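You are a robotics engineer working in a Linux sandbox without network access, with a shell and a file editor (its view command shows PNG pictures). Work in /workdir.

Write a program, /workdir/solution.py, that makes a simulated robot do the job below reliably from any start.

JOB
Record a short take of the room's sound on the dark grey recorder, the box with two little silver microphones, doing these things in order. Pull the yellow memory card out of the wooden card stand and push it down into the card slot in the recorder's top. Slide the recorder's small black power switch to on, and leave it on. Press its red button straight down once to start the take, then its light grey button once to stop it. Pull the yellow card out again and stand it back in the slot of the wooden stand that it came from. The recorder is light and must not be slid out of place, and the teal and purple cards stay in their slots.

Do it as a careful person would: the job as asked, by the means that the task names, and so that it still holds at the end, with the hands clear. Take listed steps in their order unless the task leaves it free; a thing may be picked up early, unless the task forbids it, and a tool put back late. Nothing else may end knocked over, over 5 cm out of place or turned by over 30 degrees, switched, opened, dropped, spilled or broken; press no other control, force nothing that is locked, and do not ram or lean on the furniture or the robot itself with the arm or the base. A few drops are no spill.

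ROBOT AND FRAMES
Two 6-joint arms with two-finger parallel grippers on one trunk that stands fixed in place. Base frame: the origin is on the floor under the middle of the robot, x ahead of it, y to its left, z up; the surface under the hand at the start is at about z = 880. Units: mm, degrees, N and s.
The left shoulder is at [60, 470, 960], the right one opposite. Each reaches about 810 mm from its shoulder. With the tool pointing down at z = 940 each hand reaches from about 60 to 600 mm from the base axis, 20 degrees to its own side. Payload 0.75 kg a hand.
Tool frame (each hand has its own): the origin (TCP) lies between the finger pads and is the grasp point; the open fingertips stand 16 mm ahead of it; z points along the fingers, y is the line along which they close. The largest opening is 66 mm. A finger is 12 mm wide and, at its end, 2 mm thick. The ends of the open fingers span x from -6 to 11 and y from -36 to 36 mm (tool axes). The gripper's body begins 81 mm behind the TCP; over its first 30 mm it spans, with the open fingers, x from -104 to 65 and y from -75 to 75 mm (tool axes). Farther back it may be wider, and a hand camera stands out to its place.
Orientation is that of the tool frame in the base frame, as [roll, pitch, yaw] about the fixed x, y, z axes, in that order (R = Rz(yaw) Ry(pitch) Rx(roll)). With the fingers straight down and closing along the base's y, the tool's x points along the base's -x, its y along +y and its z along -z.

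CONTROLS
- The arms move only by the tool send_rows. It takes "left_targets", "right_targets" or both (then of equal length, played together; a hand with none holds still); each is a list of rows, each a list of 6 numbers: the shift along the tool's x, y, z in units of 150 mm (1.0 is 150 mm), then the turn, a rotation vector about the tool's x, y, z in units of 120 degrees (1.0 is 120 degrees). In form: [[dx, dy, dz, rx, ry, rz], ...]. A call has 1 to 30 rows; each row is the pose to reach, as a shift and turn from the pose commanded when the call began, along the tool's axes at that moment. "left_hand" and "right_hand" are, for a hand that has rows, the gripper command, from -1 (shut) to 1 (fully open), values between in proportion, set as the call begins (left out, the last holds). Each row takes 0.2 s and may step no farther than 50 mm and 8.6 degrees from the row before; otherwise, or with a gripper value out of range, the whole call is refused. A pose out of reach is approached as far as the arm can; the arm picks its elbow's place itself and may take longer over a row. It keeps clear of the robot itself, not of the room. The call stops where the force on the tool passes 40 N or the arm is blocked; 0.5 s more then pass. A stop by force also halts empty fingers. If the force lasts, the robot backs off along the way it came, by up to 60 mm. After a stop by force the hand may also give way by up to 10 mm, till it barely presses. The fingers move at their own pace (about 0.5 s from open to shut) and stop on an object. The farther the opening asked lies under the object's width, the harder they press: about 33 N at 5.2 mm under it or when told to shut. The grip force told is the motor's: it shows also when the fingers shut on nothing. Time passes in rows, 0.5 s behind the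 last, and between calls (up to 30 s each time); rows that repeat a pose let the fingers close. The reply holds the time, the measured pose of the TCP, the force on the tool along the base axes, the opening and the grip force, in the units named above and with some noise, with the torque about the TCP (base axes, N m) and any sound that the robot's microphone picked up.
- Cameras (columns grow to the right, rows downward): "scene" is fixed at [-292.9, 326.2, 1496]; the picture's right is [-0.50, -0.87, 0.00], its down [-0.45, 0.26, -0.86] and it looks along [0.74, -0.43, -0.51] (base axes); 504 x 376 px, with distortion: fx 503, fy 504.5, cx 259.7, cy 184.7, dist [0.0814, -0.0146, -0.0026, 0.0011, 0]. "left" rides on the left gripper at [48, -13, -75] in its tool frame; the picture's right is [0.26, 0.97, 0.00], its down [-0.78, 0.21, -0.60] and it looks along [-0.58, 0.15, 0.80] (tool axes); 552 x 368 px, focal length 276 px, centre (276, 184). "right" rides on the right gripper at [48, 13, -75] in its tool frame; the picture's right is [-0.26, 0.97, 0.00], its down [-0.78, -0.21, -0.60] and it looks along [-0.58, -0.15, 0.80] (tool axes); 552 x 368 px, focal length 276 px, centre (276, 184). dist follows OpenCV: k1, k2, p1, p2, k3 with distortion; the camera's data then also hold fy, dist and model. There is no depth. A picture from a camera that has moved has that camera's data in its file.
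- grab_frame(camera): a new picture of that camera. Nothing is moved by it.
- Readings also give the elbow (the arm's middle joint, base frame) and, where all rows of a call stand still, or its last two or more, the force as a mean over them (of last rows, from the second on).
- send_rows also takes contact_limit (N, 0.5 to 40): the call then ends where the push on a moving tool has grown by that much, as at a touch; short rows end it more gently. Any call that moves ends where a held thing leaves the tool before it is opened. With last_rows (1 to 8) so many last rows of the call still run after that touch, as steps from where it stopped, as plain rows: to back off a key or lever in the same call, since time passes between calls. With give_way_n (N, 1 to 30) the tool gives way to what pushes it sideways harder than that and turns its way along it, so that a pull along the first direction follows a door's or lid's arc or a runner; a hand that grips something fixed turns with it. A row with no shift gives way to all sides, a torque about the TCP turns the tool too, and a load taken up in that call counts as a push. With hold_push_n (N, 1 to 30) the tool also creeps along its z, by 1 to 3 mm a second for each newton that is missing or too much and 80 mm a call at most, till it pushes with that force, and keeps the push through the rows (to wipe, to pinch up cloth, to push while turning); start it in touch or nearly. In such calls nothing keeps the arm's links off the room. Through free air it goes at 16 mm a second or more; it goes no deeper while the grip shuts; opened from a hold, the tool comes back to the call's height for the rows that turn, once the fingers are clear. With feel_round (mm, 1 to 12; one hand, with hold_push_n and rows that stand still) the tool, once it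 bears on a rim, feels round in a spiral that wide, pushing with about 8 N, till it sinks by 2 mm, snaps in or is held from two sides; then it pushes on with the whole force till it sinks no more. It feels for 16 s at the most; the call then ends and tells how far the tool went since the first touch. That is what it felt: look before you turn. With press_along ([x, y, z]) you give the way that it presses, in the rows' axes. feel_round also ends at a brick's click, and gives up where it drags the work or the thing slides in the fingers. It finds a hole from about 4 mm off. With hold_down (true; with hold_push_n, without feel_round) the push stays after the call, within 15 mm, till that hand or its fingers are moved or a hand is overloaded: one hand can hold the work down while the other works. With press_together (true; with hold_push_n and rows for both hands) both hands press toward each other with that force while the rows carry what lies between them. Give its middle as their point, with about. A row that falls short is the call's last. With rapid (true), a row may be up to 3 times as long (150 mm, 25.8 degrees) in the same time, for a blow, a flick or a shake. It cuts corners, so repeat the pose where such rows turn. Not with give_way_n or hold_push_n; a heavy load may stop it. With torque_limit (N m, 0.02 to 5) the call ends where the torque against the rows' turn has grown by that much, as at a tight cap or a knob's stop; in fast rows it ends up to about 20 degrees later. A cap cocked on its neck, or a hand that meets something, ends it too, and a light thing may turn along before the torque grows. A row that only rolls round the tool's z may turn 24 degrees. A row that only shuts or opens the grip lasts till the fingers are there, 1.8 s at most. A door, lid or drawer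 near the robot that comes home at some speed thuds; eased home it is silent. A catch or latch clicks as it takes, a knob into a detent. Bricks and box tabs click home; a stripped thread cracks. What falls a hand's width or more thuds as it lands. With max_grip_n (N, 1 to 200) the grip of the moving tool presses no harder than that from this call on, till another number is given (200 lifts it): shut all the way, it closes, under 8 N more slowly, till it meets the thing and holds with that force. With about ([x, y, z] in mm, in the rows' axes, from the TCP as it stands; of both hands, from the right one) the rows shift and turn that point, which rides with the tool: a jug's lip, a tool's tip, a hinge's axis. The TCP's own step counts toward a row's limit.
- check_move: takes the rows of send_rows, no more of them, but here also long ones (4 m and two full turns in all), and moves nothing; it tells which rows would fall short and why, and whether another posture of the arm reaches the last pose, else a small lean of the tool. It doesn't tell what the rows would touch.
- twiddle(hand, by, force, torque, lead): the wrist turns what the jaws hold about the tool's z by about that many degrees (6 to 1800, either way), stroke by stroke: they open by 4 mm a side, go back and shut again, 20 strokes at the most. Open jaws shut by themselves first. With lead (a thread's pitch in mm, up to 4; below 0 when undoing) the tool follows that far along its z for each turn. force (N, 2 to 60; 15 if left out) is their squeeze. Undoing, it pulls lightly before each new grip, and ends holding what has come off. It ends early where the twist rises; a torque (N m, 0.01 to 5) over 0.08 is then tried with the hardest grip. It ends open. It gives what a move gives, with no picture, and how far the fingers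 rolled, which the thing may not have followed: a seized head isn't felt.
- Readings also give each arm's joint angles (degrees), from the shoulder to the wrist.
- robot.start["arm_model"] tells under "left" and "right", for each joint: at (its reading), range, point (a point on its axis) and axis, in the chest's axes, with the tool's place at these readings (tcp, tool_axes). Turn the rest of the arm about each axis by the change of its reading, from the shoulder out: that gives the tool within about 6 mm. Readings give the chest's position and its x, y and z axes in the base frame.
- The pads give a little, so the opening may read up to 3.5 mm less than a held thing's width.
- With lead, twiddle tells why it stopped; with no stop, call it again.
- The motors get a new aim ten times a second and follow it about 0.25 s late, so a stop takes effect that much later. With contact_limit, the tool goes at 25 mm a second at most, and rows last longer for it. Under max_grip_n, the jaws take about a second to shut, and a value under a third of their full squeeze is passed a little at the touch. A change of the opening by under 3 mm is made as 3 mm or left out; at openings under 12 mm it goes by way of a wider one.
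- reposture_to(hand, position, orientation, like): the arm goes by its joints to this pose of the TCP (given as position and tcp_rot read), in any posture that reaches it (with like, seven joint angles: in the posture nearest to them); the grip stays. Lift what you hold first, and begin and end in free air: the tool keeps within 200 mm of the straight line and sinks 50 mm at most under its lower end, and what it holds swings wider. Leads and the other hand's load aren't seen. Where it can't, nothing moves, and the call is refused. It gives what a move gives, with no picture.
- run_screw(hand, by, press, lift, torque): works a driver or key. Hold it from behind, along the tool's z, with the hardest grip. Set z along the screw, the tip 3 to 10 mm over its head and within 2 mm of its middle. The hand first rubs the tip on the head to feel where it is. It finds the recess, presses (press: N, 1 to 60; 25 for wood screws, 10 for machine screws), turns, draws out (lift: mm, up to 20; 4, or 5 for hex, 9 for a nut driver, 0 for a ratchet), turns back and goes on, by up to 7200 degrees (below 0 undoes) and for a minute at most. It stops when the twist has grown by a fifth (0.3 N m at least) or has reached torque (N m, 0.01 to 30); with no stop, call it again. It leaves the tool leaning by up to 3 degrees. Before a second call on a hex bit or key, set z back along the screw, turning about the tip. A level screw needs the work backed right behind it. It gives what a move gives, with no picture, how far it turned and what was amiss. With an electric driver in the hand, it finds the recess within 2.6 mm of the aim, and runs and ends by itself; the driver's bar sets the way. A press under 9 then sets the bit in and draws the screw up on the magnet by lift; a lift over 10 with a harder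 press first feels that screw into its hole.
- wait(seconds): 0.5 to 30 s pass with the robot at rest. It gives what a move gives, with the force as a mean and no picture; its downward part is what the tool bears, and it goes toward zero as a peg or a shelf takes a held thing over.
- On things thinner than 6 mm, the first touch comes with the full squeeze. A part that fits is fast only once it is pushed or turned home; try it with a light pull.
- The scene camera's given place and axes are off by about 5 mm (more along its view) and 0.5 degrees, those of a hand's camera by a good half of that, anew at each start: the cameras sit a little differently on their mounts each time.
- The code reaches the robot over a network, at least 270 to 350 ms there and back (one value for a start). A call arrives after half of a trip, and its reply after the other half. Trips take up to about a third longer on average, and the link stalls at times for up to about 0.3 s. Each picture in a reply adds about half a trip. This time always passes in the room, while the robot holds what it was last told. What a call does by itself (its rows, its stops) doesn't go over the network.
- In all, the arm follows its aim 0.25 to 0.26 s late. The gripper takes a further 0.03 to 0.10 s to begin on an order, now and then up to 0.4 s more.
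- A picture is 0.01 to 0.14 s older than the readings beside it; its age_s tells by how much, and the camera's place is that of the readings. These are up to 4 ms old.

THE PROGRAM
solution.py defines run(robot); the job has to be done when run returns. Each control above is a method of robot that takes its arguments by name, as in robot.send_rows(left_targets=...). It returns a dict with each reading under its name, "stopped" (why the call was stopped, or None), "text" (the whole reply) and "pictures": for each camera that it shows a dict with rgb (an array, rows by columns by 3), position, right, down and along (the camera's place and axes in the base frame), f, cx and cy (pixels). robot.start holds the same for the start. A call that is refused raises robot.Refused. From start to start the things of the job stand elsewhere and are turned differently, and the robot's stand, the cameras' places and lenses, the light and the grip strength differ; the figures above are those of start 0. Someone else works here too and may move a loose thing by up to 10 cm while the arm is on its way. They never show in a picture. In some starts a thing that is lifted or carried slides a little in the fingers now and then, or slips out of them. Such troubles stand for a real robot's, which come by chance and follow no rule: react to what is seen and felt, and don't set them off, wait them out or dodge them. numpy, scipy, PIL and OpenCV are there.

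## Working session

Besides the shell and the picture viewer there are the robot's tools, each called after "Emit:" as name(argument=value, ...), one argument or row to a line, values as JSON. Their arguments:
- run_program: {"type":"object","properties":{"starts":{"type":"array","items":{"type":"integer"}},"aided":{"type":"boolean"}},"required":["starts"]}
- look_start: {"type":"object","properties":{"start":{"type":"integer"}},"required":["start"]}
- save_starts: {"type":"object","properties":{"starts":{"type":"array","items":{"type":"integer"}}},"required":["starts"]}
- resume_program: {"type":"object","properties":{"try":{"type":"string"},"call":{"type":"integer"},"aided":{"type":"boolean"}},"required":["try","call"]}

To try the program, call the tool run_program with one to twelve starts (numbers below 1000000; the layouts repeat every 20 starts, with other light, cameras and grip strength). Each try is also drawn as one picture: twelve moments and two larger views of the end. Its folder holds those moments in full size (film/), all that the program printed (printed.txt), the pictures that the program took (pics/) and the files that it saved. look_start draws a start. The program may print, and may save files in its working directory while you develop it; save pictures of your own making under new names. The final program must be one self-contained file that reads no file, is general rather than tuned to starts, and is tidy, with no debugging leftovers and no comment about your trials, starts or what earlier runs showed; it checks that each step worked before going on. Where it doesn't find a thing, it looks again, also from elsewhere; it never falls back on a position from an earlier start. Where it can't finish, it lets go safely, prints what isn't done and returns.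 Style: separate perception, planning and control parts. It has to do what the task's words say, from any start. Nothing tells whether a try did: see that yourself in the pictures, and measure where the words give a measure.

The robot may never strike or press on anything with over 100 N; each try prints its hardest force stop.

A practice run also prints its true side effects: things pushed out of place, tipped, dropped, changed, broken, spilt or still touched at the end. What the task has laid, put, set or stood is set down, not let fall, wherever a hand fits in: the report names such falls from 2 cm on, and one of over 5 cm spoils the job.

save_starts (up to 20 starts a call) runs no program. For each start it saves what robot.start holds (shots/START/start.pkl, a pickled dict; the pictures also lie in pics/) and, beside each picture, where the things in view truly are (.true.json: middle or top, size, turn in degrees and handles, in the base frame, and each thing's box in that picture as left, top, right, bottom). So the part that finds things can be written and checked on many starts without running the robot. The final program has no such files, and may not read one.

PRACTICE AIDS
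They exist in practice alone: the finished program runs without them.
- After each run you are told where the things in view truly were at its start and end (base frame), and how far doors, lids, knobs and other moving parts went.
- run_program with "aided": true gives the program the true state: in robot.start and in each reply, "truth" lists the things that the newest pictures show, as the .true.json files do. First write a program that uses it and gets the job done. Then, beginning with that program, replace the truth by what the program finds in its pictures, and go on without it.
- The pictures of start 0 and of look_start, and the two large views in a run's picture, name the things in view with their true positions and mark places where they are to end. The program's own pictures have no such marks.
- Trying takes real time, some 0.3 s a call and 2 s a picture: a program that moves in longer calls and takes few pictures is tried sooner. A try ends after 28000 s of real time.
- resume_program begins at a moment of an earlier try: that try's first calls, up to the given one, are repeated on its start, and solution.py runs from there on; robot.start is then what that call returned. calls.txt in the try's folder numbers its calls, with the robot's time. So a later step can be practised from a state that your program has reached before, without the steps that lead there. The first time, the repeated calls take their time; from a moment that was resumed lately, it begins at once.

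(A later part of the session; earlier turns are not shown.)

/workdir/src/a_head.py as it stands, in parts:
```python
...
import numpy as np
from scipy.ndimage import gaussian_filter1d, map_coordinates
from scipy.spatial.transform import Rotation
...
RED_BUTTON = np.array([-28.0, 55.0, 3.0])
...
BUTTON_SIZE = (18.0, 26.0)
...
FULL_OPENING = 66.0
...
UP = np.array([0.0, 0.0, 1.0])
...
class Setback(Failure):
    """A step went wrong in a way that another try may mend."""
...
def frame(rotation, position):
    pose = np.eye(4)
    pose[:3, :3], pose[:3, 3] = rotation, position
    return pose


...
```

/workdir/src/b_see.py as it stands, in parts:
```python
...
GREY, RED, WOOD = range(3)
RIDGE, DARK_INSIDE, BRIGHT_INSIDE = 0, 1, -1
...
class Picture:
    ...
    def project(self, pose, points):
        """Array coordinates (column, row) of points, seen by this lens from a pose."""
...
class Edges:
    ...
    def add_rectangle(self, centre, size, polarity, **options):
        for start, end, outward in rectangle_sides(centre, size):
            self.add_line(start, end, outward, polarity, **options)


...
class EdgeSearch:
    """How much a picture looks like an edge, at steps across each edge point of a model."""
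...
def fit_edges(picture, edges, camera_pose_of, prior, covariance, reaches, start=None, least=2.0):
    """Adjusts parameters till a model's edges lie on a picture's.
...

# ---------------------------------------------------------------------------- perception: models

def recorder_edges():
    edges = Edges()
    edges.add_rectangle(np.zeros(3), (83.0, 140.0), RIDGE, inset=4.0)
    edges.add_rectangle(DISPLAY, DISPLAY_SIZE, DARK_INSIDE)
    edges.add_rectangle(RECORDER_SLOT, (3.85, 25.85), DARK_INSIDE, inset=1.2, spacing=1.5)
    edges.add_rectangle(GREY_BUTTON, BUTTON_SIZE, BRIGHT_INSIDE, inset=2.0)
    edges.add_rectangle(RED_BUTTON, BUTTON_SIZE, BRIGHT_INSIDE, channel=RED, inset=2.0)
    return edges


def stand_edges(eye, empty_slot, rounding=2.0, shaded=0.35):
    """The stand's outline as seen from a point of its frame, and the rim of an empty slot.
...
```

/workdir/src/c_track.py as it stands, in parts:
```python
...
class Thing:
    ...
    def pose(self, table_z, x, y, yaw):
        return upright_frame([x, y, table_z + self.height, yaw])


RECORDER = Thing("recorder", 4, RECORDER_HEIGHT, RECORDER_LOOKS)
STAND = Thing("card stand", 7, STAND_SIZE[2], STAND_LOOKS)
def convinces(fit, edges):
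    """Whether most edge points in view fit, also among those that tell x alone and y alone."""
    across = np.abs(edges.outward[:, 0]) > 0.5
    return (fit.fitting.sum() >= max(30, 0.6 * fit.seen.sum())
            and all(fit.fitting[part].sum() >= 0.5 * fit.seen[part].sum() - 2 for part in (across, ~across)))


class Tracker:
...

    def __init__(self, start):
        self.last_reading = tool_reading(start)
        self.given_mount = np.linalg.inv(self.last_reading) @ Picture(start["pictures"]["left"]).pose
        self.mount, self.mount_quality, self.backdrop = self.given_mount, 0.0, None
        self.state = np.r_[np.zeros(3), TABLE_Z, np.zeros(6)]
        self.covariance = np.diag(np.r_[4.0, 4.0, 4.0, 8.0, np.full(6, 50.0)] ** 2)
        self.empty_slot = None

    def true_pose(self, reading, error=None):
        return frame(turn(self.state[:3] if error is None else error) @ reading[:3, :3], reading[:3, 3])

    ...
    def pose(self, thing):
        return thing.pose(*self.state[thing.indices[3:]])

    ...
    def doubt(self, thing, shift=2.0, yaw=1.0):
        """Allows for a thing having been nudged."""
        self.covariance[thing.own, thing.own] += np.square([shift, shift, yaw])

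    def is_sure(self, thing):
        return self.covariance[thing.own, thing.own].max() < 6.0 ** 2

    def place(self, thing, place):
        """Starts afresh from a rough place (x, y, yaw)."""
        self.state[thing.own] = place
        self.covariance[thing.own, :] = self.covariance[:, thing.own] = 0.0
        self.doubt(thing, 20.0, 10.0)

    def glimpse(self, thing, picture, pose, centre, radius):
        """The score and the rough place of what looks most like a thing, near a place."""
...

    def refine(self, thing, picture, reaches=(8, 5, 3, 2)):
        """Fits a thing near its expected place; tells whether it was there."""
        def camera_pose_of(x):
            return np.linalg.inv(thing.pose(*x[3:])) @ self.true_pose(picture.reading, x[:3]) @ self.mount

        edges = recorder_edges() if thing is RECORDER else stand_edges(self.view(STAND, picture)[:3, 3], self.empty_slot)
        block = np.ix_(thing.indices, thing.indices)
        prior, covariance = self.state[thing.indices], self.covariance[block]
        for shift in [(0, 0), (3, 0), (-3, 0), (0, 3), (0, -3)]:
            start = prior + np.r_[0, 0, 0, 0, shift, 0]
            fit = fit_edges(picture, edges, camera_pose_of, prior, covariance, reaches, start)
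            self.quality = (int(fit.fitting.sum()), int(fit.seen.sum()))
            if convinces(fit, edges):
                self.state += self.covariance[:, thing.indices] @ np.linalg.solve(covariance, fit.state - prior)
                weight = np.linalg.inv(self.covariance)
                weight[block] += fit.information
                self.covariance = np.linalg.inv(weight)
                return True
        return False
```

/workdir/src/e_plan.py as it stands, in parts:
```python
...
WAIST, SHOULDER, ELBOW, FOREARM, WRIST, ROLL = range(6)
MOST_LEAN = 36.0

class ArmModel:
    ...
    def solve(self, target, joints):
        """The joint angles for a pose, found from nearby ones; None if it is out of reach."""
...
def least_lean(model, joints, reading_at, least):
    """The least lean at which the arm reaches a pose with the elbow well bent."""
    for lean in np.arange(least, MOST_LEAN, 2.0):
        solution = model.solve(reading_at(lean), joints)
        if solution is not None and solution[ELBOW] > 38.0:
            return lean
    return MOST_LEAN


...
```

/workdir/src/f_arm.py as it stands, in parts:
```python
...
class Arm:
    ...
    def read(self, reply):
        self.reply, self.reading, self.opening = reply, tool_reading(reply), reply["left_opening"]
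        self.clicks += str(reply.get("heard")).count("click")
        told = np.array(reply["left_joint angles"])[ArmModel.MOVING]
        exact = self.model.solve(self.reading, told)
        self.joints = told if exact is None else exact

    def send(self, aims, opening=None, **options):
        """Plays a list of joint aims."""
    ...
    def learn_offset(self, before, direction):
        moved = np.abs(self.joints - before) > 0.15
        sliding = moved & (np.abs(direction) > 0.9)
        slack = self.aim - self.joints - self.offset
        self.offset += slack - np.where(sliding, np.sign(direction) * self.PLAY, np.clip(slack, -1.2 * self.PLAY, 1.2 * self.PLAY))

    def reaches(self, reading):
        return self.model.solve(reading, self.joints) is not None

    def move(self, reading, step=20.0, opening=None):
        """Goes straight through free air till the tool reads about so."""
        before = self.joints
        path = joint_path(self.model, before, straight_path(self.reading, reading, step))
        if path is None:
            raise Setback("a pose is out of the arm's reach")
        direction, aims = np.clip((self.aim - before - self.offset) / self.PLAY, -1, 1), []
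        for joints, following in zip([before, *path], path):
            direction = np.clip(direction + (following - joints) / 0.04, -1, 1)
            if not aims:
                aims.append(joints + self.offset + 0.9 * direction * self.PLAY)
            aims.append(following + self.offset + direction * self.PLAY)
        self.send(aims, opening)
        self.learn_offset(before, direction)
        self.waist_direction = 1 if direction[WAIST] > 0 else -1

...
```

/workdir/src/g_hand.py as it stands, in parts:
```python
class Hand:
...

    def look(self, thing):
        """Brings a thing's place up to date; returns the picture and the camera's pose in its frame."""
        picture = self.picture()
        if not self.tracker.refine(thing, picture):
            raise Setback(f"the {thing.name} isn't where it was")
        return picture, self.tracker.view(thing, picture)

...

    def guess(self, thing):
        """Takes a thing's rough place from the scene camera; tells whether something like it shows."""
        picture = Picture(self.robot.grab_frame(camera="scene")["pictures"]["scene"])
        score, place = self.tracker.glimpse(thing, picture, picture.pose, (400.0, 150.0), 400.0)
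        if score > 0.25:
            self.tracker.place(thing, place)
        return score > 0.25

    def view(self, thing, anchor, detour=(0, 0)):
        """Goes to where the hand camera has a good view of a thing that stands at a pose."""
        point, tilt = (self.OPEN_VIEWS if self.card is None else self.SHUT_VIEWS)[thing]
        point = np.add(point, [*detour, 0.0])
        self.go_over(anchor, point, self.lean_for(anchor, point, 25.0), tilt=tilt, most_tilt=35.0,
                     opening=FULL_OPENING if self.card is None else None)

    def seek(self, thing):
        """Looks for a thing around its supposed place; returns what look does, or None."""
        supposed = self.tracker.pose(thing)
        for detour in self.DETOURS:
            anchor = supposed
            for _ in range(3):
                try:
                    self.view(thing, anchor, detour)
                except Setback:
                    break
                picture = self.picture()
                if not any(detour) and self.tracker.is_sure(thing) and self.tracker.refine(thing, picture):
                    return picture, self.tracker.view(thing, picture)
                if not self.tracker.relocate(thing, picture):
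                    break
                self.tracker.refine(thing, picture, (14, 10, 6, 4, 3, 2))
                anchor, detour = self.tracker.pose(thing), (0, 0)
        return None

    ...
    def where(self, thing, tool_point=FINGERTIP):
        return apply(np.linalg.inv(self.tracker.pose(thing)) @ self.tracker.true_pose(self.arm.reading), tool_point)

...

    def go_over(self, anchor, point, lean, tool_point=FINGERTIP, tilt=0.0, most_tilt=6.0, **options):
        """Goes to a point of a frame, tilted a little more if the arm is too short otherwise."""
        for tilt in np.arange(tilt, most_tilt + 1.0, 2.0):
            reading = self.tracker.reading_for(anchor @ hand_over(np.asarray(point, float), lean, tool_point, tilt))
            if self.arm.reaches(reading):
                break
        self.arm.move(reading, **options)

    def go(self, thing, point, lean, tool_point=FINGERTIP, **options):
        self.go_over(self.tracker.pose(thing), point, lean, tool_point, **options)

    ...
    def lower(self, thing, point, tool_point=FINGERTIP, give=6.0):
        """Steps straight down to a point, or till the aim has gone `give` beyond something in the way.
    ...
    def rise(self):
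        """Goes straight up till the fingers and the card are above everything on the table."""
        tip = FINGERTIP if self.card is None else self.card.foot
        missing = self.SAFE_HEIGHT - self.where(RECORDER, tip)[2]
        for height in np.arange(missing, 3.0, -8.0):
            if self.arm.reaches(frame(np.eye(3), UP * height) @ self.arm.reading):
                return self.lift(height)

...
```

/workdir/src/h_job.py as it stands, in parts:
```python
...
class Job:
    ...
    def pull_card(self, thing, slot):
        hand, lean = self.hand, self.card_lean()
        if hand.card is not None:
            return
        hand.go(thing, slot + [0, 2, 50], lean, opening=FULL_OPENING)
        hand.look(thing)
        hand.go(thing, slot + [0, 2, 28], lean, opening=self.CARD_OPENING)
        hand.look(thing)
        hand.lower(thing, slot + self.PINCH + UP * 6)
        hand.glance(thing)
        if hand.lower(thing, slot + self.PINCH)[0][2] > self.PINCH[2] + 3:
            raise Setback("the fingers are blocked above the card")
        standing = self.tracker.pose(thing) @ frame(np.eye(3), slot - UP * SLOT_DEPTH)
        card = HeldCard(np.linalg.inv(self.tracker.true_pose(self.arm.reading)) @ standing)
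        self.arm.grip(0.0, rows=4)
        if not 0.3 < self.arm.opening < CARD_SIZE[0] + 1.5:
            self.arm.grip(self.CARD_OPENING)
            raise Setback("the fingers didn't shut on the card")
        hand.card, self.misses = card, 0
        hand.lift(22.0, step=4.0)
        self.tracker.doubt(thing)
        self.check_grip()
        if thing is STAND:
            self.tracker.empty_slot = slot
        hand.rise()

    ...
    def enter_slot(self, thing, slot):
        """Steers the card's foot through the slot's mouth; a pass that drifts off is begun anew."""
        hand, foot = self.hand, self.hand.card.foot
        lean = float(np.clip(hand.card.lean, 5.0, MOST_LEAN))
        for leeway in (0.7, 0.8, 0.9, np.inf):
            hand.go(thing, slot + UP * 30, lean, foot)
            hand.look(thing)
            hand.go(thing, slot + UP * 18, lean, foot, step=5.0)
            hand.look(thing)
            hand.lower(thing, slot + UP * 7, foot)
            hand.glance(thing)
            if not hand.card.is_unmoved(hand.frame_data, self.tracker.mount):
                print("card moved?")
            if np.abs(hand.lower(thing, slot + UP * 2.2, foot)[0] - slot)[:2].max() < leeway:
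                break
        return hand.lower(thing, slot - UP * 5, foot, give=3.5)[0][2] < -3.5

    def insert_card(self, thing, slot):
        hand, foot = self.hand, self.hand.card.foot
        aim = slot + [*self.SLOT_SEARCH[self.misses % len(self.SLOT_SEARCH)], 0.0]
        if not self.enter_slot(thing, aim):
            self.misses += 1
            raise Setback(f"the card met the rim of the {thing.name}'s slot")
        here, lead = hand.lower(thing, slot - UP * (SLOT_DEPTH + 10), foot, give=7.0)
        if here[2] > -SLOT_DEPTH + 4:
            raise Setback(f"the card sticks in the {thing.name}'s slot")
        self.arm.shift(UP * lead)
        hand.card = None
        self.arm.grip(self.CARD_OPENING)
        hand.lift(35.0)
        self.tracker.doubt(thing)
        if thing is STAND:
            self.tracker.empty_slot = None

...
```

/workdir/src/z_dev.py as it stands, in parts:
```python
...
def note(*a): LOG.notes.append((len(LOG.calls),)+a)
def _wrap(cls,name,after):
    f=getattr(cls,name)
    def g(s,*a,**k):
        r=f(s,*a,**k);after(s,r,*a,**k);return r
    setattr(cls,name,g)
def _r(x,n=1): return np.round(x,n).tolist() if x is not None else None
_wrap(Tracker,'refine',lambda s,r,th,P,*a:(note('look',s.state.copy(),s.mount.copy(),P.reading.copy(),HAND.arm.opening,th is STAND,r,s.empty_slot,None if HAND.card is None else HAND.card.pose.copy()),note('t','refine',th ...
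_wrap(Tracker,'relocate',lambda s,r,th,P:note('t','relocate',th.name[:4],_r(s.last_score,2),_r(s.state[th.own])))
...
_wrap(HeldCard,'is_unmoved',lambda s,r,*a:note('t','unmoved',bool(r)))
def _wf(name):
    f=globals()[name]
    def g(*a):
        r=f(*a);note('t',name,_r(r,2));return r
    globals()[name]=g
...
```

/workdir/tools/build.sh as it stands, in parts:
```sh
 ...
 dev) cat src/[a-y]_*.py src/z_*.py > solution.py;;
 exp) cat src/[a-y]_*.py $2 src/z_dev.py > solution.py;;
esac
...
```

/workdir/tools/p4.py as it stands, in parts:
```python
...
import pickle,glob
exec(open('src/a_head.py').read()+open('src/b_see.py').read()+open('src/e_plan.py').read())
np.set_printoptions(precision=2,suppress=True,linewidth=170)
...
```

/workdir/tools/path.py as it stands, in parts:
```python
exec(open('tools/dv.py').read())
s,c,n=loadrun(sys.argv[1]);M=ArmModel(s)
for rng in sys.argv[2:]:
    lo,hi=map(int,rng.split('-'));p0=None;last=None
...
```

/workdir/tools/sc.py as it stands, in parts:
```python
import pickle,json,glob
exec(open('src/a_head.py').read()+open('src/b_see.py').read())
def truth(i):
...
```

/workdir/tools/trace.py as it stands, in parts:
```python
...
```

View /workdir/pics/a.png

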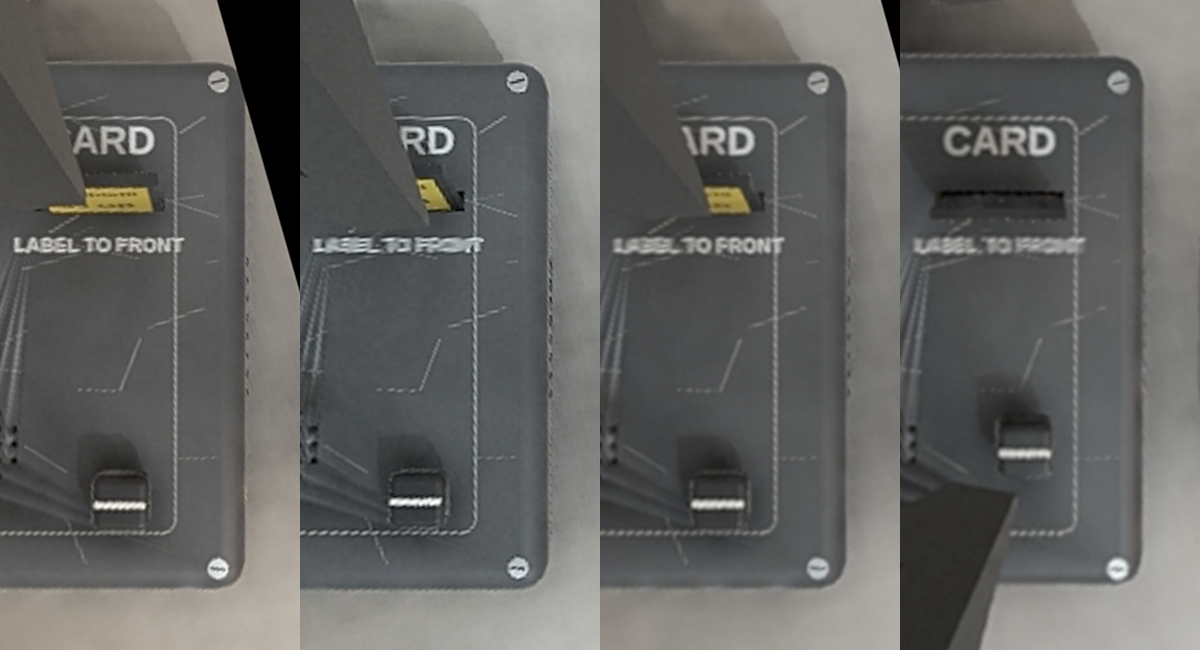

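```bash
cd /workdir; cat > /tmp/ed.py <<'E'
def edit(p,*pairs):
    p='/workdir/src/'+p;s=open(p).read()
    for old,new in pairs:
        if isinstance(old,tuple):
            a=s.index(old[0]);b=s.index(old[1],a) if old[1] else len(s);s=s[:a]+new+s[b:]
        else:
            assert s.count(old)==1,(p,old,s.count(old));s=s.replace(old,new)
    open(p,'w').write(s)
E
cp /tmp/ed.py tools/ed.py; python - <<'E'
exec(open('/workdir/tools/ed.py').read())
edit('a_head.py',("gaussian_filter1d, map_coordinates","gaussian_filter1d, map_coordinates, maximum_filter1d"))
edit('b_see.py',
('''    edges.add_rectangle(RED_BUTTON, BUTTON_SIZE, BRIGHT_INSIDE, channel=RED, inset=2.0)
''','''    edges.add_rectangle(RED_BUTTON, BUTTON_SIZE, BRIGHT_INSIDE, channel=RED, inset=2.0)
    for x in (-48.7, 48.7):
        edges.add_rectangle(np.array([x, -78.55, 0.0]), (4.1, 4.1), BRIGHT_INSIDE, inset=1.8)
'''),
('''# ---------------------------------------------------------------------------- perception: models''','''def likely_starts(picture, edges, camera_pose_of, prior, changes, count=4, reach=36):
    """Of some changes to the parameters, the few distinct ones that put a model on the most edges."""
    search = EdgeSearch(picture, camera_pose_of(prior), edges, reach)
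    slope = [((picture.project(camera_pose_of(prior + e), edges.points) - search.pixels) * search.normal).sum(1)
             for e in np.eye(len(prior))]
    support = maximum_filter1d(np.clip(search.strength, 0.0, 6.0), 9, axis=1)
    index = np.clip(np.round((changes @ slope + reach) / search.STEP).astype(int), 0, support.shape[1] - 1)
    score = support[np.arange(len(support)), index].sum(1)
    for _ in range(count):
        best = changes[score.argmax()]
        score[np.linalg.norm(changes - best, axis=1) < 3.0] = -1.0
        yield prior + best


# ---------------------------------------------------------------------------- perception: models'''))
edit('c_track.py',
(("    def is_sure(","    def place("),""),
("        self.empty_slot = None\n","        self.empty_slot, self.fixed = None, set()\n"),
("        self.doubt(thing, 20.0, 10.0)\n","        self.doubt(thing, 20.0, 10.0)\n        self.fixed.discard(thing)\n"),
("max(30, 0.6","max(28, 0.6"),
(("    def refine(",None),'''    def refine(self, thing, picture, widely=True):
        """Fits a thing at its expected place, or else within a centimetre; tells whether it was there."""
        def camera_pose_of(x):
            return np.linalg.inv(thing.pose(*x[3:])) @ self.true_pose(picture.reading, x[:3]) @ self.mount

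        def fits_from(start):
            prior, covariance = self.state[thing.indices], self.covariance[block]
            fit = fit_edges(picture, edges, camera_pose_of, prior, covariance, (8, 5, 3, 2), start)
            self.quality = (int(fit.fitting.sum()), int(fit.seen.sum()))
            if not convinces(fit, edges):
                return False
            self.state += self.covariance[:, thing.indices] @ np.linalg.solve(covariance, fit.state - prior)
            weight = np.linalg.inv(self.covariance)
            weight[block] += fit.information
            self.covariance = np.linalg.inv(weight)
            if min(fit.information[4, 4], fit.information[5, 5]) > 5.0:
                self.fixed.add(thing)
            return True

        edges = recorder_edges() if thing is RECORDER else stand_edges(self.view(STAND, picture)[:3, 3], self.empty_slot)
        block = np.ix_(thing.indices, thing.indices)
        if thing in self.fixed and fits_from(self.state[thing.indices]):
            return True
        if not widely:
            return False
        self.doubt(thing, 4.0, 2.0)
        starts = list(likely_starts(picture, edges, camera_pose_of, self.state[thing.indices], self.NEARBY))
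        return any(fits_from(start) for start in starts)


'''),
('''    def __init__(self, start):
        self.last_reading''','''    NEARBY = np.array(list(itertools.product([0], [0], [0], (-4, 0, 4), *[np.arange(-12, 12.1, 1.0)] * 2, np.arange(-6, 6.1, 2.0))))

    def __init__(self, start):
        self.last_reading'''))
edit('f_arm.py',
(("    def reaches(","    def move("),'''    def bend(self, reading):
        """How far the elbow is bent at a pose; 0 if that is out of reach."""
        joints = self.model.solve(reading, self.joints)
        return 0.0 if joints is None else joints[ELBOW]

'''),
("        self.send(aims, opening)\n","        self.send(aims + aims[-1:] * (3 if path[-1][ELBOW] < 55.0 else 0), opening)\n"),
("        self.offset += slack - np.where(sliding, np.sign(direction) * self.PLAY, np.clip(slack, -1.2 * self.PLAY, 1.2 * self.PLAY))",
"        explained = np.where(sliding, np.sign(direction) * self.PLAY, np.clip(slack, -1.2 * self.PLAY, 1.2 * self.PLAY))\n        self.offset += np.clip(slack - explained, -1.0, 1.0)"))
edit('e_plan.py',("solution[ELBOW] > 38.0","solution[ELBOW] > EASY_BEND + 4.0"),("MOST_LEAN = 36.0","MOST_LEAN, EASY_BEND = 35.0, 38.0"))
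edit('g_hand.py',
("            if self.arm.reaches(reading):","            if self.arm.bend(reading) > EASY_BEND:"),
("most_tilt=6.0","most_tilt=4.0"),
("            if self.arm.reaches(frame(np.eye(3), UP * height) @ self.arm.reading):","            if self.arm.bend(frame(np.eye(3), UP * height) @ self.arm.reading) > 25.0:"),
(("    def look(","    def guess("),'''    def sees(self, thing, picture, widely=True):
        """Brings a thing's place up to date, with the help of the other thing if that shows too."""
        self.tracker.refine(STAND if thing is RECORDER else RECORDER, picture, widely=False)
        return self.tracker.refine(thing, picture, widely)

    def look(self, thing):
        """Returns a new picture that shows a thing, and the camera's pose in its frame."""
        picture = self.picture()
        if not self.sees(thing, picture):
            raise Setback(f"the {thing.name} isn't where it was")
        return picture, self.tracker.view(thing, picture)

    def glance(self, thing):
        """Like look, for when the fingers may hide too much."""
        self.sees(thing, self.picture(), widely=False)

'''),
("if not any(detour) and self.tracker.is_sure(thing) and self.tracker.refine(thing, picture):","if not any(detour) and thing in self.tracker.fixed and self.sees(thing, picture):"),
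("self.tracker.refine(thing, picture, (14, 10, 6, 4, 3, 2))","self.tracker.refine(thing, picture)"))
edit('h_job.py',
("slot + [0, 2, 50], lean, opening=FULL_OPENING)","slot + [0, 2, 48], lean, most_tilt=12.0, opening=FULL_OPENING)"),
('''        if hand.lower(thing, slot + self.PINCH)[0][2] > self.PINCH[2] + 3:
            raise Setback("the fingers are blocked above the card")''','''        if np.any(np.abs(hand.lower(thing, slot + self.PINCH)[0] - slot - self.PINCH) > [1.6, 2.5, 3.0]):
            raise Setback("the fingers didn't get round the card")'''),
("foot, give=7.0)","foot)"),
("hand.go(thing, slot + UP * 30, lean, foot)","hand.go(thing, slot + UP * 30, lean, foot, most_tilt=8.0)"))
edit('z_dev.py',("lambda s,r,th,P,*a:(","lambda s,r,th,P,*a,**k:("),("th.name[:4],r,s.quality,_r(s.state))","th.name[:4],('other' if k else 'main'),r,getattr(s,'quality',0),_r(s.state))"),
("def _wf(name):","_wrap(Arm,'move',lambda s,r,t,*a,**k:note('t','move',_r(s.reading[:3,3]-t[:3,3]),_r(s.offset),_r(s.joints[2])))\ndef _wf(name):"))
E
tools/build.sh dev
```

```text
1228 solution.py
```

Emit:
run_program(
  starts=[2,7,4,5],
  aided=true,
)

```text
start 2: the program ran to its end; ended at 51 s after 25 calls; force stops 0; side effects: none; picture: runs/016_start2/film.png
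truly, at the start (base frame, mm): memory card middle [276.0, 45.0, 902.0], turned -90.0 degrees; recorder's card slot top [321.0, 125.0, 906.0], turned -90.0 degrees; recorder power switch middle [262.0, 120.0, 923.0], slid to 0.0 (shut 0.0, open 12.0); recorder's red button middle [268.0, 235.0, 920.0], slid to -0.0 (shut 0.0, open 2.0); recorder's grey button middle [268.0, 190.0, 920.0], slid to -0.0 (shut 0.0, open 2.0); card stand's left slot top [276.0, 45.0, 886.0], turned -90.0 degrees; lid middle [380.0, -744.0, 1058.0], turned -68.0 degrees; guitar lead middle [520.0, -459.0, 1152.0]; phones knob middle [416.0, -596.0, 960.0], turned to 60.0 degrees (shut 0.0, open 270.0); effects send knob middle [390.0, -534.0, 957.0], turned to 135.0 degrees (shut 0.0, open 270.0); effects bass knob middle [421.0, -532.0, 961.0], turned to 135.0 degrees (shut 0.0, open 270.0); phantom power switch middle [454.0, -566.0, 964.0], slid to -0.0 (shut 0.0, open 12.0); mixer power switch middle [456.0, -598.0, 964.0], slid to -0.0 (shut 0.0, open 12.0); effects treble knob middle [452.0, -531.0, 966.0], turned to 135.0 degrees (shut 0.0, open 270.0); effects pan knob middle [360.0, -535.0, 951.0], turned to 135.0 degrees (shut 0.0, open 270.0); aux send knob middle [389.0, -503.0, 957.0], turned to 135.0 degrees (shut 0.0, open 270.0)
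truly, at the end (base frame, mm): memory card middle [276.0, 45.0, 902.0], turned -90.0 degrees; recorder's card slot top [321.0, 125.0, 906.0], turned -90.0 degrees; recorder power switch middle [262.0, 120.0, 923.0], slid to 0.0 (shut 0.0, open 12.0); recorder's red button middle [268.0, 235.0, 920.0], slid to -0.0 (shut 0.0, open 2.0); recorder's grey button middle [268.0, 190.0, 920.0], slid to -0.0 (shut 0.0, open 2.0); card stand's left slot top [276.0, 45.0, 886.0], turned -90.0 degrees; lid middle [380.0, -744.0, 1058.0], turned -68.0 degrees; guitar lead middle [520.0, -459.0, 1152.0]; phones knob middle [416.0, -596.0, 960.0], turned to 60.0 degrees (shut 0.0, open 270.0); effects send knob middle [390.0, -534.0, 957.0], turned to 135.0 degrees (shut 0.0, open 270.0); effects bass knob middle [421.0, -532.0, 961.0], turned to 135.0 degrees (shut 0.0, open 270.0); phantom power switch middle [454.0, -566.0, 964.0], slid to -0.0 (shut 0.0, open 12.0); mixer power switch middle [456.0, -598.0, 964.0], slid to -0.0 (shut 0.0, open 12.0); effects treble knob middle [452.0, -531.0, 966.0], turned to 135.0 degrees (shut 0.0, open 270.0); effects pan knob middle [360.0, -535.0, 951.0], turned to 135.0 degrees (shut 0.0, open 270.0); aux send knob middle [389.0, -503.0, 957.0], turned to 135.0 degrees (shut 0.0, open 270.0)
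truly, parts that move: recorder power switch slides from 0 (shut) to 12 (open) mm: 0 at the start, 0 to 0 on the way, 0 at the end; recorder's red button slides from 0 (shut) to 2 (open) mm: -0 at the start, -0 to -0 on the way, -0 at the end; recorder's grey button slides from 0 (shut) to 2 (open) mm: -0 at the start, -0 to -0 on the way, -0 at the end; phones knob turns from 0 (shut) to 270 (open) degrees: 60 at the start, 60 to 60 on the way, 60 at the end; effects send knob turns from 0 (shut) to 270 (open) degrees: 135 at the start, 135 to 135 on the way, 135 at the end; effects bass knob turns from 0 (shut) to 270 (open) degrees: 135 at the start, 135 to 135 on the way, 135 at the end; phantom power switch slides from 0 (shut) to 12 (open) mm: -0 at the start, -0 to -0 on the way, -0 at the end; mixer power switch slides from 0 (shut) to 12 (open) mm: -0 at the start, -0 to -0 on the way, -0 at the end
22 Stopped because the card stand can't be found. Not done: finding the recorder and the yellow card; putting the yellow card into the recorder; switching the recorder on; starting the take; stopping the take; standing the yellow card back in its slot.

start 7: the program ran to its end; ended at 780 s after 662 calls; force stops 0; side effects: none; picture: runs/016_start7/film.png
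truly, at the start (base frame, mm): memory card middle [543.0, 45.0, 902.0], turned -90.0 degrees; recorder's card slot top [588.0, 125.0, 906.0], turned -90.0 degrees; recorder power switch middle [529.0, 120.0, 923.0], slid to 0.0 (shut 0.0, open 12.0); recorder's red button middle [535.0, 235.0, 920.0], slid to -0.0 (shut 0.0, open 2.0); recorder's grey button middle [535.0, 190.0, 920.0], slid to -0.0 (shut 0.0, open 2.0); card stand's left slot top [543.0, 45.0, 886.0], turned -90.0 degrees; effects channel fader middle [367.0, -539.0, 939.0], slid to -0.0 (shut 0.0, open 56.0); aux channel fader middle [365.0, -508.0, 939.0], slid to -0.0 (shut 0.0, open 56.0); main fader middle [369.0, -600.0, 939.0], slid to -0.0 (shut 0.0, open 56.0); computer channel fader middle [364.0, -477.0, 939.0], slid to -0.0 (shut 0.0, open 56.0); keys channel fader middle [363.0, -446.0, 939.0], slid to -0.0 (shut 0.0, open 56.0); headphones middle [490.0, 520.0, 917.0], turned -70.0 degrees; guitar channel fader middle [361.0, -415.0, 939.0], slid to -0.0 (shut 0.0, open 56.0); effects pan knob middle [460.0, -535.0, 951.0], turned to 135.0 degrees (shut 0.0, open 270.0); aux pan knob middle [458.0, -504.0, 951.0], turned to 135.0 degrees (shut 0.0, open 270.0); computer pan knob middle [457.0, -473.0, 951.0], turned to 135.0 degrees (shut 0.0, open 270.0)
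truly, at the end (base frame, mm): memory card middle [467.0, -1.0, 896.0], turned -78.0 degrees; recorder's card slot top [598.0, 126.0, 906.0], turned -87.0 degrees; recorder power switch middle [552.0, 118.0, 923.0], slid to 12.0 (shut 0.0, open 12.0); recorder's red button middle [539.0, 233.0, 920.0], slid to -0.0 (shut 0.0, open 2.0); recorder's grey button middle [542.0, 188.0, 920.0], slid to -0.0 (shut 0.0, open 2.0); card stand's left slot top [504.0, 53.0, 886.0], turned -79.0 degrees; effects channel fader middle [367.0, -539.0, 939.0], slid to -0.0 (shut 0.0, open 56.0); aux channel fader middle [365.0, -508.0, 939.0], slid to -0.0 (shut 0.0, open 56.0); main fader middle [369.0, -600.0, 939.0], slid to -0.0 (shut 0.0, open 56.0); computer channel fader middle [364.0, -477.0, 939.0], slid to -0.0 (shut 0.0, open 56.0); keys channel fader middle [363.0, -446.0, 939.0], slid to -0.0 (shut 0.0, open 56.0); guitar channel fader middle [361.0, -415.0, 939.0], slid to -0.0 (shut 0.0, open 56.0); headphones middle [490.0, 520.0, 917.0], turned -70.0 degrees; effects pan knob middle [460.0, -535.0, 951.0], turned to 135.0 degrees (shut 0.0, open 270.0); aux pan knob middle [458.0, -504.0, 951.0], turned to 135.0 degrees (shut 0.0, open 270.0); computer pan knob middle [457.0, -473.0, 951.0], turned to 135.0 degrees (shut 0.0, open 270.0)
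truly, parts that move: recorder power switch slides from 0 (shut) to 12 (open) mm: 0 at the start, 0 to 12 on the way, 12 at the end; recorder's red button slides from 0 (shut) to 2 (open) mm: -0 at the start, -0 to 2 on the way, -0 at the end; recorder's grey button slides from 0 (shut) to 2 (open) mm: -0 at the start, -0 to 1.4 on the way, -0 at the end; effects channel fader slides from 0 (shut) to 56 (open) mm: -0 at the start, -0 to -0 on the way, -0 at the end; aux channel fader slides from 0 (shut) to 56 (open) mm: -0 at the start, -0 to -0 on the way, -0 at the end; main fader slides from 0 (shut) to 56 (open) mm: -0 at the start, -0 to -0 on the way, -0 at the end; computer channel fader slides from 0 (shut) to 56 (open) mm: -0 at the start, -0 to -0 on the way, -0 at the end; keys channel fader slides from 0 (shut) to 56 (open) mm: -0 at the start, -0 to -0 on the way, -0 at the end
166 Trying again: the display doesn't show that the button was pressed.
182 Trying again: the display doesn't show that the button was pressed.
198 Trying again: the display doesn't show that the button was pressed.
236 Trying again: the fingers didn't get round the card.
317 card moved?
351 Trying again: the card met the rim of the card stand's slot.
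384 Trying again: the card sticks in the card stand's slot.
486 Trying again: the card met the rim of the card stand's slot.
521 Trying again: the card met the rim of the card stand's slot.
625 Trying again: the card met the rim of the card stand's slot.
652 Stopped because the card met the rim of the card stand's slot. Not done: standing the yellow card back in its slot.

start 4: the program ran to its end; ended at 489 s after 372 calls; force stops 0; side effects: none; picture: runs/016_start4/film.png
truly, at the start (base frame, mm): memory card middle [476.0, 45.0, 902.0], turned -90.0 degrees; recorder's card slot top [521.0, 125.0, 906.0], turned -90.0 degrees; recorder power switch middle [462.0, 120.0, 923.0], slid to 0.0 (shut 0.0, open 12.0); recorder's red button middle [468.0, 235.0, 920.0], slid to -0.0 (shut 0.0, open 2.0); recorder's grey button middle [468.0, 190.0, 920.0], slid to -0.0 (shut 0.0, open 2.0); card stand's left slot top [476.0, 45.0, 886.0], turned -90.0 degrees; effects channel fader middle [367.0, -539.0, 939.0], slid to -0.0 (shut 0.0, open 56.0); aux channel fader middle [365.0, -508.0, 939.0], slid to -0.0 (shut 0.0, open 56.0); main fader middle [369.0, -600.0, 939.0], slid to -0.0 (shut 0.0, open 56.0); computer channel fader middle [364.0, -477.0, 939.0], slid to -0.0 (shut 0.0, open 56.0); keys channel fader middle [363.0, -446.0, 939.0], slid to -0.0 (shut 0.0, open 56.0); guitar channel fader middle [361.0, -415.0, 939.0], slid to -0.0 (shut 0.0, open 56.0); effects pan knob middle [460.0, -535.0, 951.0], turned to 135.0 degrees (shut 0.0, open 270.0); aux pan knob middle [458.0, -504.0, 951.0], turned to 135.0 degrees (shut 0.0, open 270.0); computer pan knob middle [457.0, -473.0, 951.0], turned to 135.0 degrees (shut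 0.0, open 270.0); microphone channel fader middle [360.0, -384.0, 939.0], slid to -0.0 (shut 0.0, open 56.0)
truly, at the end (base frame, mm): memory card middle [522.0, 127.0, 922.0], turned -88.0 degrees; recorder's card slot top [522.0, 127.0, 906.0], turned -90.0 degrees; recorder power switch middle [475.0, 121.0, 923.0], slid to 12.0 (shut 0.0, open 12.0); recorder's red button middle [468.0, 236.0, 920.0], slid to -0.0 (shut 0.0, open 2.0); recorder's grey button middle [468.0, 191.0, 920.0], slid to -0.0 (shut 0.0, open 2.0); card stand's left slot top [474.0, 45.0, 886.0], turned -89.0 degrees; effects channel fader middle [367.0, -539.0, 939.0], slid to -0.0 (shut 0.0, open 56.0); aux channel fader middle [365.0, -508.0, 939.0], slid to -0.0 (shut 0.0, open 56.0); main fader middle [369.0, -600.0, 939.0], slid to -0.0 (shut 0.0, open 56.0); computer channel fader middle [364.0, -477.0, 939.0], slid to -0.0 (shut 0.0, open 56.0); keys channel fader middle [363.0, -446.0, 939.0], slid to -0.0 (shut 0.0, open 56.0); guitar channel fader middle [361.0, -415.0, 939.0], slid to -0.0 (shut 0.0, open 56.0); effects pan knob middle [460.0, -535.0, 951.0], turned to 135.0 degrees (shut 0.0, open 270.0); aux pan knob middle [458.0, -504.0, 951.0], turned to 135.0 degrees (shut 0.0, open 270.0); computer pan knob middle [457.0, -473.0, 951.0], turned to 135.0 degrees (shut 0.0, open 270.0); microphone channel fader middle [360.0, -384.0, 939.0], slid to -0.0 (shut 0.0, open 56.0)
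truly, parts that move: recorder power switch slides from 0 (shut) to 12 (open) mm: 0 at the start, 0 to 12 on the way, 12 at the end; recorder's red button slides from 0 (shut) to 2 (open) mm: -0 at the start, -0 to 2 on the way, -0 at the end; recorder's grey button slides from 0 (shut) to 2 (open) mm: -0 at the start, -0 to 0.1 on the way, -0 at the end; effects channel fader slides from 0 (shut) to 56 (open) mm: -0 at the start, -0 to -0 on the way, -0 at the end; aux channel fader slides from 0 (shut) to 56 (open) mm: -0 at the start, -0 to -0 on the way, -0 at the end; main fader slides from 0 (shut) to 56 (open) mm: -0 at the start, -0 to -0 on the way, -0 at the end; computer channel fader slides from 0 (shut) to 56 (open) mm: -0 at the start, -0 to -0 on the way, -0 at the end; keys channel fader slides from 0 (shut) to 56 (open) mm: -0 at the start, -0 to -0 on the way, -0 at the end
12 Trying again: the card stand isn't where it was.
88 card moved?
97 Trying again: the card met the rim of the recorder's slot.
128 Trying again: the card met the rim of the recorder's slot.
165 Trying again: the card met the rim of the recorder's slot.
285 Trying again: the display doesn't show that the button was pressed.
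301 Trying again: the display doesn't show that the button was pressed.
320 Trying again: the display doesn't show that the button was pressed.
338 Trying again: the display doesn't show that the button was pressed.
354 Trying again: the display doesn't show that the button was pressed.
370 Stopped because the display doesn't show that the button was pressed. Not done: stopping the take; standing the yellow card back in its slot.

start 5: the program ran to its end; ended at 319 s after 255 calls; force stops 0; side effects: none; picture: runs/016_start5/film.png
truly, at the start (base frame, mm): memory card middle [359.0, 45.0, 902.0], turned -90.0 degrees; recorder's card slot top [404.0, 125.0, 906.0], turned -90.0 degrees; recorder power switch middle [345.0, 120.0, 923.0], slid to 0.0 (shut 0.0, open 12.0); recorder's red button middle [351.0, 235.0, 920.0], slid to -0.0 (shut 0.0, open 2.0); recorder's grey button middle [351.0, 190.0, 920.0], slid to -0.0 (shut 0.0, open 2.0); card stand's left slot top [359.0, 45.0, 886.0], turned -90.0 degrees; effects channel fader middle [367.0, -539.0, 939.0], slid to -0.0 (shut 0.0, open 56.0); aux channel fader middle [365.0, -508.0, 939.0], slid to -0.0 (shut 0.0, open 56.0); main fader middle [369.0, -600.0, 939.0], slid to -0.0 (shut 0.0, open 56.0); computer channel fader middle [364.0, -477.0, 939.0], slid to -0.0 (shut 0.0, open 56.0); keys channel fader middle [363.0, -446.0, 939.0], slid to -0.0 (shut 0.0, open 56.0); desk recorder middle [403.0, 180.0, 899.0], turned -90.0 degrees; guitar channel fader middle [361.0, -415.0, 939.0], slid to -0.0 (shut 0.0, open 56.0); effects pan knob middle [460.0, -535.0, 951.0], turned to 135.0 degrees (shut 0.0, open 270.0); aux pan knob middle [458.0, -504.0, 951.0], turned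 to 135.0 degrees (shut 0.0, open 270.0); computer pan knob middle [457.0, -473.0, 951.0], turned to 135.0 degrees (shut 0.0, open 270.0)
truly, at the end (base frame, mm): memory card middle [360.0, 43.0, 902.0], turned -89.0 degrees; recorder's card slot top [405.0, 124.0, 906.0], turned -90.0 degrees; recorder power switch middle [357.0, 119.0, 923.0], slid to 11.4 (shut 0.0, open 12.0); recorder's red button middle [352.0, 234.0, 920.0], slid to -0.0 (shut 0.0, open 2.0); recorder's grey button middle [352.0, 189.0, 920.0], slid to -0.0 (shut 0.0, open 2.0); card stand's left slot top [360.0, 44.0, 886.0], turned -90.0 degrees; effects channel fader middle [367.0, -539.0, 939.0], slid to -0.0 (shut 0.0, open 56.0); aux channel fader middle [365.0, -508.0, 939.0], slid to -0.0 (shut 0.0, open 56.0); main fader middle [369.0, -600.0, 939.0], slid to -0.0 (shut 0.0, open 56.0); computer channel fader middle [364.0, -477.0, 939.0], slid to -0.0 (shut 0.0, open 56.0); desk recorder middle [404.0, 179.0, 899.0], turned -90.0 degrees; keys channel fader middle [363.0, -446.0, 939.0], slid to -0.0 (shut 0.0, open 56.0); guitar channel fader middle [361.0, -415.0, 939.0], slid to -0.0 (shut 0.0, open 56.0); effects pan knob middle [460.0, -535.0, 951.0], turned to 135.0 degrees (shut 0.0, open 270.0); aux pan knob middle [458.0, -504.0, 951.0], turned to 135.0 degrees (shut 0.0, open 270.0); computer pan knob middle [457.0, -473.0, 951.0], turned to 135.0 degrees (shut 0.0, open 270.0)
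truly, parts that move: recorder power switch slides from 0 (shut) to 12 (open) mm: 0 at the start, 0 to 11.4 on the way, 11.4 at the end; recorder's red button slides from 0 (shut) to 2 (open) mm: -0 at the start, -0 to 2 on the way, -0 at the end; recorder's grey button slides from 0 (shut) to 2 (open) mm: -0 at the start, -0 to 2 on the way, -0 at the end; effects channel fader slides from 0 (shut) to 56 (open) mm: -0 at the start, -0 to -0 on the way, -0 at the end; aux channel fader slides from 0 (shut) to 56 (open) mm: -0 at the start, -0 to -0 on the way, -0 at the end; main fader slides from 0 (shut) to 56 (open) mm: -0 at the start, -0 to -0 on the way, -0 at the end; computer channel fader slides from 0 (shut) to 56 (open) mm: -0 at the start, -0 to -0 on the way, -0 at the end; keys channel fader slides from 0 (shut) to 56 (open) mm: -0 at the start, -0 to -0 on the way, -0 at the end
203 Trying again: the card met the rim of the card stand's slot.
252 The take is recorded and the yellow card is back in the stand.
```

```bash
cd /workdir; cat > tools/tr.sh <<'E'
#!/bin/bash
python tools/trace.py "$1" "$2" ${3:-0-99999} | sed 's/\[[-0-9. ]\{45,\}\]//; s/refine //; s/\[//g; s/\]/;/g; s/PRINT Trying again/!!/' | tr '\n' '|' | sed 's/|==/\n==/g'; echo
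E
chmod +x tools/tr.sh; tools/tr.sh 016_start2 'main|reloc' 0-14;  tools/tr.sh 016_start4 'move|lower|HEARD|like|STOP' 250-302; tools/tr.sh 016_start4 'move|lower|card T|main F' 30-200; python tools/path.py 016_start4 272-284
```

```text
== runs/016_start2 25 50.7|4 relocate reco 0.44 293.0 175.1 0.0;|4 reco main True (316 358) |6 reco main True (315 345) |8 relocate card 0.66 271.0 2.1 0.0;|8 card main True (109 114) |10 relocate card 0.39 274.4 3.0 0.0;|10 card main True (58 58) |12 relocate card 0.69 274.3 0.2 0.0;|12 card main True (94 94) |
== runs/016_start4 372 488.3|251 move -0.2 0.9 -4.7; 0.1 -1.2 0.3 -0.1 -0.4 0.4; 59.9|253 move 0.9 -2.0 2.9; 0.0 -0.9 0.3 -0.5 0.0 -0.1; 74.4|254 likeness 1.0|255 move 0.9 0.1 2.9; 0.1 -1.1 1.1 -0.3 -0.8 -0.0; 82.8|264 lower -0.0 -0.0 6.4; 3.8|265 HEARD click|266 move -1.9 1.3 -3.9; 0.1 -1.0 0.3 -0.4 -0.5 0.4; 83.3|267 move 1.3 1.5 0.6; 0.2 -0.7 -0.0 -0.1 0.1 0.4; 69.0|268 likeness 0.23|269 move -0.5 -0.6 0.6; 0.1 -1.0 0.5 -0.1 -0.5 0.1; 68.1|270 likeness 0.23|271 move 1.0 1.4 0.8; 0.3 -1.0 0.7 -0.1 -0.7 0.3; 77.8|279 lower -0.4 -0.7 12.5; 5.3|283 move 0.1 -0.3 -3.5; 0.3 -1.3 0.5 -0.3 -0.4 0.5; 78.2|284 move -1.5 -1.8 2.9; 0.1 -0.7 0.1 -0.4 -0.1 0.0; 69.2|285 likeness 0.23|286 move 0.1 1.5 0.7; 0.1 -1.1 1.0 0.2 -1.1 -0.3; 68.8|288 move 1.3 -1.9 0.6; 0.3 -1.0 0.8 -0.6 -0.4 0.2; 68.2|289 likeness 0.23|290 move -0.5 1.4 -2.3; 0.3 -0.9 0.3 -0.5 -0.0 0.5; 78.3|295 lower -1.1 -0.2 13.6; 5.8|299 move 0.2 1.4 -2.2; 0.3 -1.2 0.3 -0.2 -0.2 0.3; 76.7|300 move -2.5 -2.8 2.9; -0.1 -0.8 0.2 -0.2 -0.2 -0.1; 68.7|301 likeness 0.22|302 move 0.6 1.6 -0.2; -0.1 -0.9 0.4 0.2 -0.5 -0.0; 69.3|
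== runs/016_start4 372 488.3|30 lower -0.7 2.4 8.5; 0.0|32 move -0.4 -0.3 -7.1; 0.0 -1.3 0.3 0.1 -0.2 -0.0; 57.7|33 move 0.1 -1.1 1.3; 0.0 -1.6 1.2 0.1 -0.7 -0.1; 46.7|34 move 1.1 2.7 0.5; 0.3 -1.5 1.1 0.1 -1.0 -0.2; 67.9|35 card True 1.27 -0.2 4.4 -2.9 0.0; -6.8 0.1 37.3; 24.7|36 move -1.1 -1.5 1.4; 0.1 -1.0 0.4 0.2 -0.3 -0.3; 52.6|38 move -0.2 0.3 -0.5; 0.2 -1.2 0.6 0.0 -0.7 -0.0; 52.7|48 lower 0.5 -0.3 7.6; 2.3|49 unmoved True|52 lower -1.2 0.6 -0.3; 0.0|53 move 0.8 0.7 -2.9; 0.3 -1.3 0.1 -0.2 -0.3 0.5; 50.9|55 move 0.9 -1.1 2.6; 0.2 -1.2 0.6 0.0 -0.3 0.1; 52.3|68 lower -0.1 0.4 10.8; 6.9|69 unmoved True|75 lower -1.0 -0.5 2.8; 0.0|76 move -0.5 -1.7 1.6; -0.0 -1.3 1.0 0.1 -0.4 -0.3; 50.2|78 move -1.4 0.5 -1.1; -0.0 -1.3 0.6 0.1 -0.5 -0.4; 53.1|87 lower 0.3 -0.2 5.0; 0.0|88 unmoved False|88 PRINT card moved?|89 lower -0.7 -0.1 2.7; 0.0|97 lower 1.8 -0.5 -2.6; 4.3|98 move -0.3 0.6 -2.6; 0.0 -1.3 -0.0 -0.1 -0.2 0.2; 47.9|99 move 2.1 0.2 5.3; 0.3 -0.9 0.4 -0.3 -0.1 0.3; 95.8|101 move -1.9 4.7 0.5; 0.4 -0.1 -0.6 -0.1 -0.2 0.6; 66.9|102 card True 1.11 0.2 -4.3 -2.5 -0.2; -3.8 -0.1 41.4; 24.5|103 move 1.6 -2.8 -4.3; 0.3 -0.7 -0.3 -0.3 0.3 0.5; 50.4|105 move -0.1 -0.7 -3.1; 0.2 -1.3 0.1 -0.1 -0.1 0.2; 52.6|114 lower 0.7 -0.5 11.4; 6.1|115 unmoved True|124 lower -0.4 -0.5 1.9; 3.3|128 lower 0.6 -0.0 1.2; 4.1|129 move 1.1 -0.5 4.6; 0.2 -1.6 1.1 0.1 -1.0 -0.4; 47.7|130 move -2.8 0.2 3.0; 0.1 -0.6 0.1 -0.0 -0.0 0.1; 97.7|132 move -1.3 2.3 -1.8; 0.2 -0.2 -0.8 -0.1 0.3 0.4; 68.0|133 card True 1.01 0.1 0.0 -0.3 0.2; -4.1 -0.2 41.5; 24.7|134 move 1.3 -0.4 -2.5; 0.2 -0.7 -0.5 0.0 0.3 0.1; 51.1|136 move 0.6 -1.4 0.9; 0.1 -0.9 0.5 0.1 -0.3 -0.1; 52.8|148 lower -0.4 -0.0 7.2; 4.2|149 unmoved True|156 lower 0.6 -0.3 5.4; 6.5|165 lower -0.1 0.3 -3.2; 4.5|166 move -1.8 -1.1 -3.0; 0.1 -0.9 0.4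 -0.1 -0.5 -0.2; 50.7|167 move 2.8 2.2 0.9; 0.6 -1.1 0.7 -0.3 -0.6 0.6; 96.4|169 move -3.9 -1.4 -1.2; 0.1 -0.7 -0.1 0.1 -0.1 0.2; 68.0|170 card True 0.99 0.1 0.1 0.3 0.1; -4.1 -0.3 41.2; 24.9|171 move 1.5 1.5 0.9; 0.3 -0.8 0.3 0.0 -0.4 -0.1; 51.4|173 move -0.1 -1.5 -3.4; 0.1 -1.5 0.9 0.2 -0.7 -0.5; 52.9|180 lower -1.1 0.7 5.5; 0.0|181 unmoved True|183 lower -0.2 -1.2 2.7; 0.3|184 move -1.3 -1.1 0.4; 0.1 -1.0 0.0 -0.3 -0.1 0.2; 51.9|186 move 1.0 0.1 2.2; 0.1 -1.1 0.5 -0.0 -0.3 0.1; 53.0|197 lower -0.1 0.7 7.5; 3.1|198 unmoved True|
272 pic
273 cmd  -0.6  -0.7  -1.2 | d   0.0   0.0   0.0 | at   0.0   0.0   0.0 | dj  0.00  0.00  0.00  0.00  0.00  0.00 F 1.7
274 cmd  -0.2  -0.4  -1.2 | d  -0.3  -0.7  -0.0 | at  -0.3  -0.7  -0.0 | dj  0.11 -0.03  0.05 -0.04 -0.11  0.01 F 0.8
275 cmd  -0.0   0.0  -1.2 | d  -0.8   0.5  -2.3 | at  -1.1  -0.2  -2.3 | dj -0.02 -0.06  0.55  0.07 -0.43  0.01 F 0.9
276 cmd   0.4  -0.3  -1.2 | d   0.0  -0.2  -0.0 | at  -1.0  -0.4  -2.3 | dj  0.04 -0.04  0.07 -0.04 -0.13  0.05 F 0.6
277 cmd   0.3  -0.2  -1.2 | d   0.2  -0.2   0.1 | at  -0.8  -0.6  -2.2 | dj -0.01 -0.04  0.06  0.06 -0.15 -0.03 F 0.5
278 cmd   0.2  -0.1  -1.2 | d   0.2  -0.3   0.1 | at  -0.5  -0.9  -2.1 | dj  0.04 -0.00 -0.02 -0.05 -0.08  0.06 F 0.9
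279 cmd   1.1   1.5  -1.2 | d  -0.0  -0.3   0.2 | at  -0.6  -1.3  -1.9 | dj -0.01  0.03 -0.07  0.11  0.06 -0.23 F -0.9
280 cmd  -0.0   0.0  -9.0 | d   3.2  -1.7  -0.9 | at   2.7  -3.0  -2.7 | dj  0.04  0.00  0.22  0.02 -1.22 -0.33 F 4.8
281 cmd  -0.1   0.0  -4.0 | d  -1.9   1.1  -5.5 | at   0.8  -1.9  -8.2 | dj -0.05 -0.04  1.15  0.19 -0.89 -0.32 F 4.2
282 cmd  -0.0   0.0  -4.0 | d   0.2  -0.1  -2.8 | at   1.0  -2.0 -11.0 | dj  0.01  0.02  0.53  0.08 -0.76 -0.18 F 4.6
283 cmd   1.3  -1.0  37.9 | d   0.0  -0.3  18.5 | at   1.0  -2.3   7.5 | dj -0.01 -0.70 -2.51 -0.24  3.26  0.95 F -8.5
284 cmd  20.3  20.5  16.5 | d  17.3  19.3  37.9 | at  18.3  17.0  45.4 | dj -2.95  1.00 -9.00 -0.49  9.21  0.31 F -5.4
```

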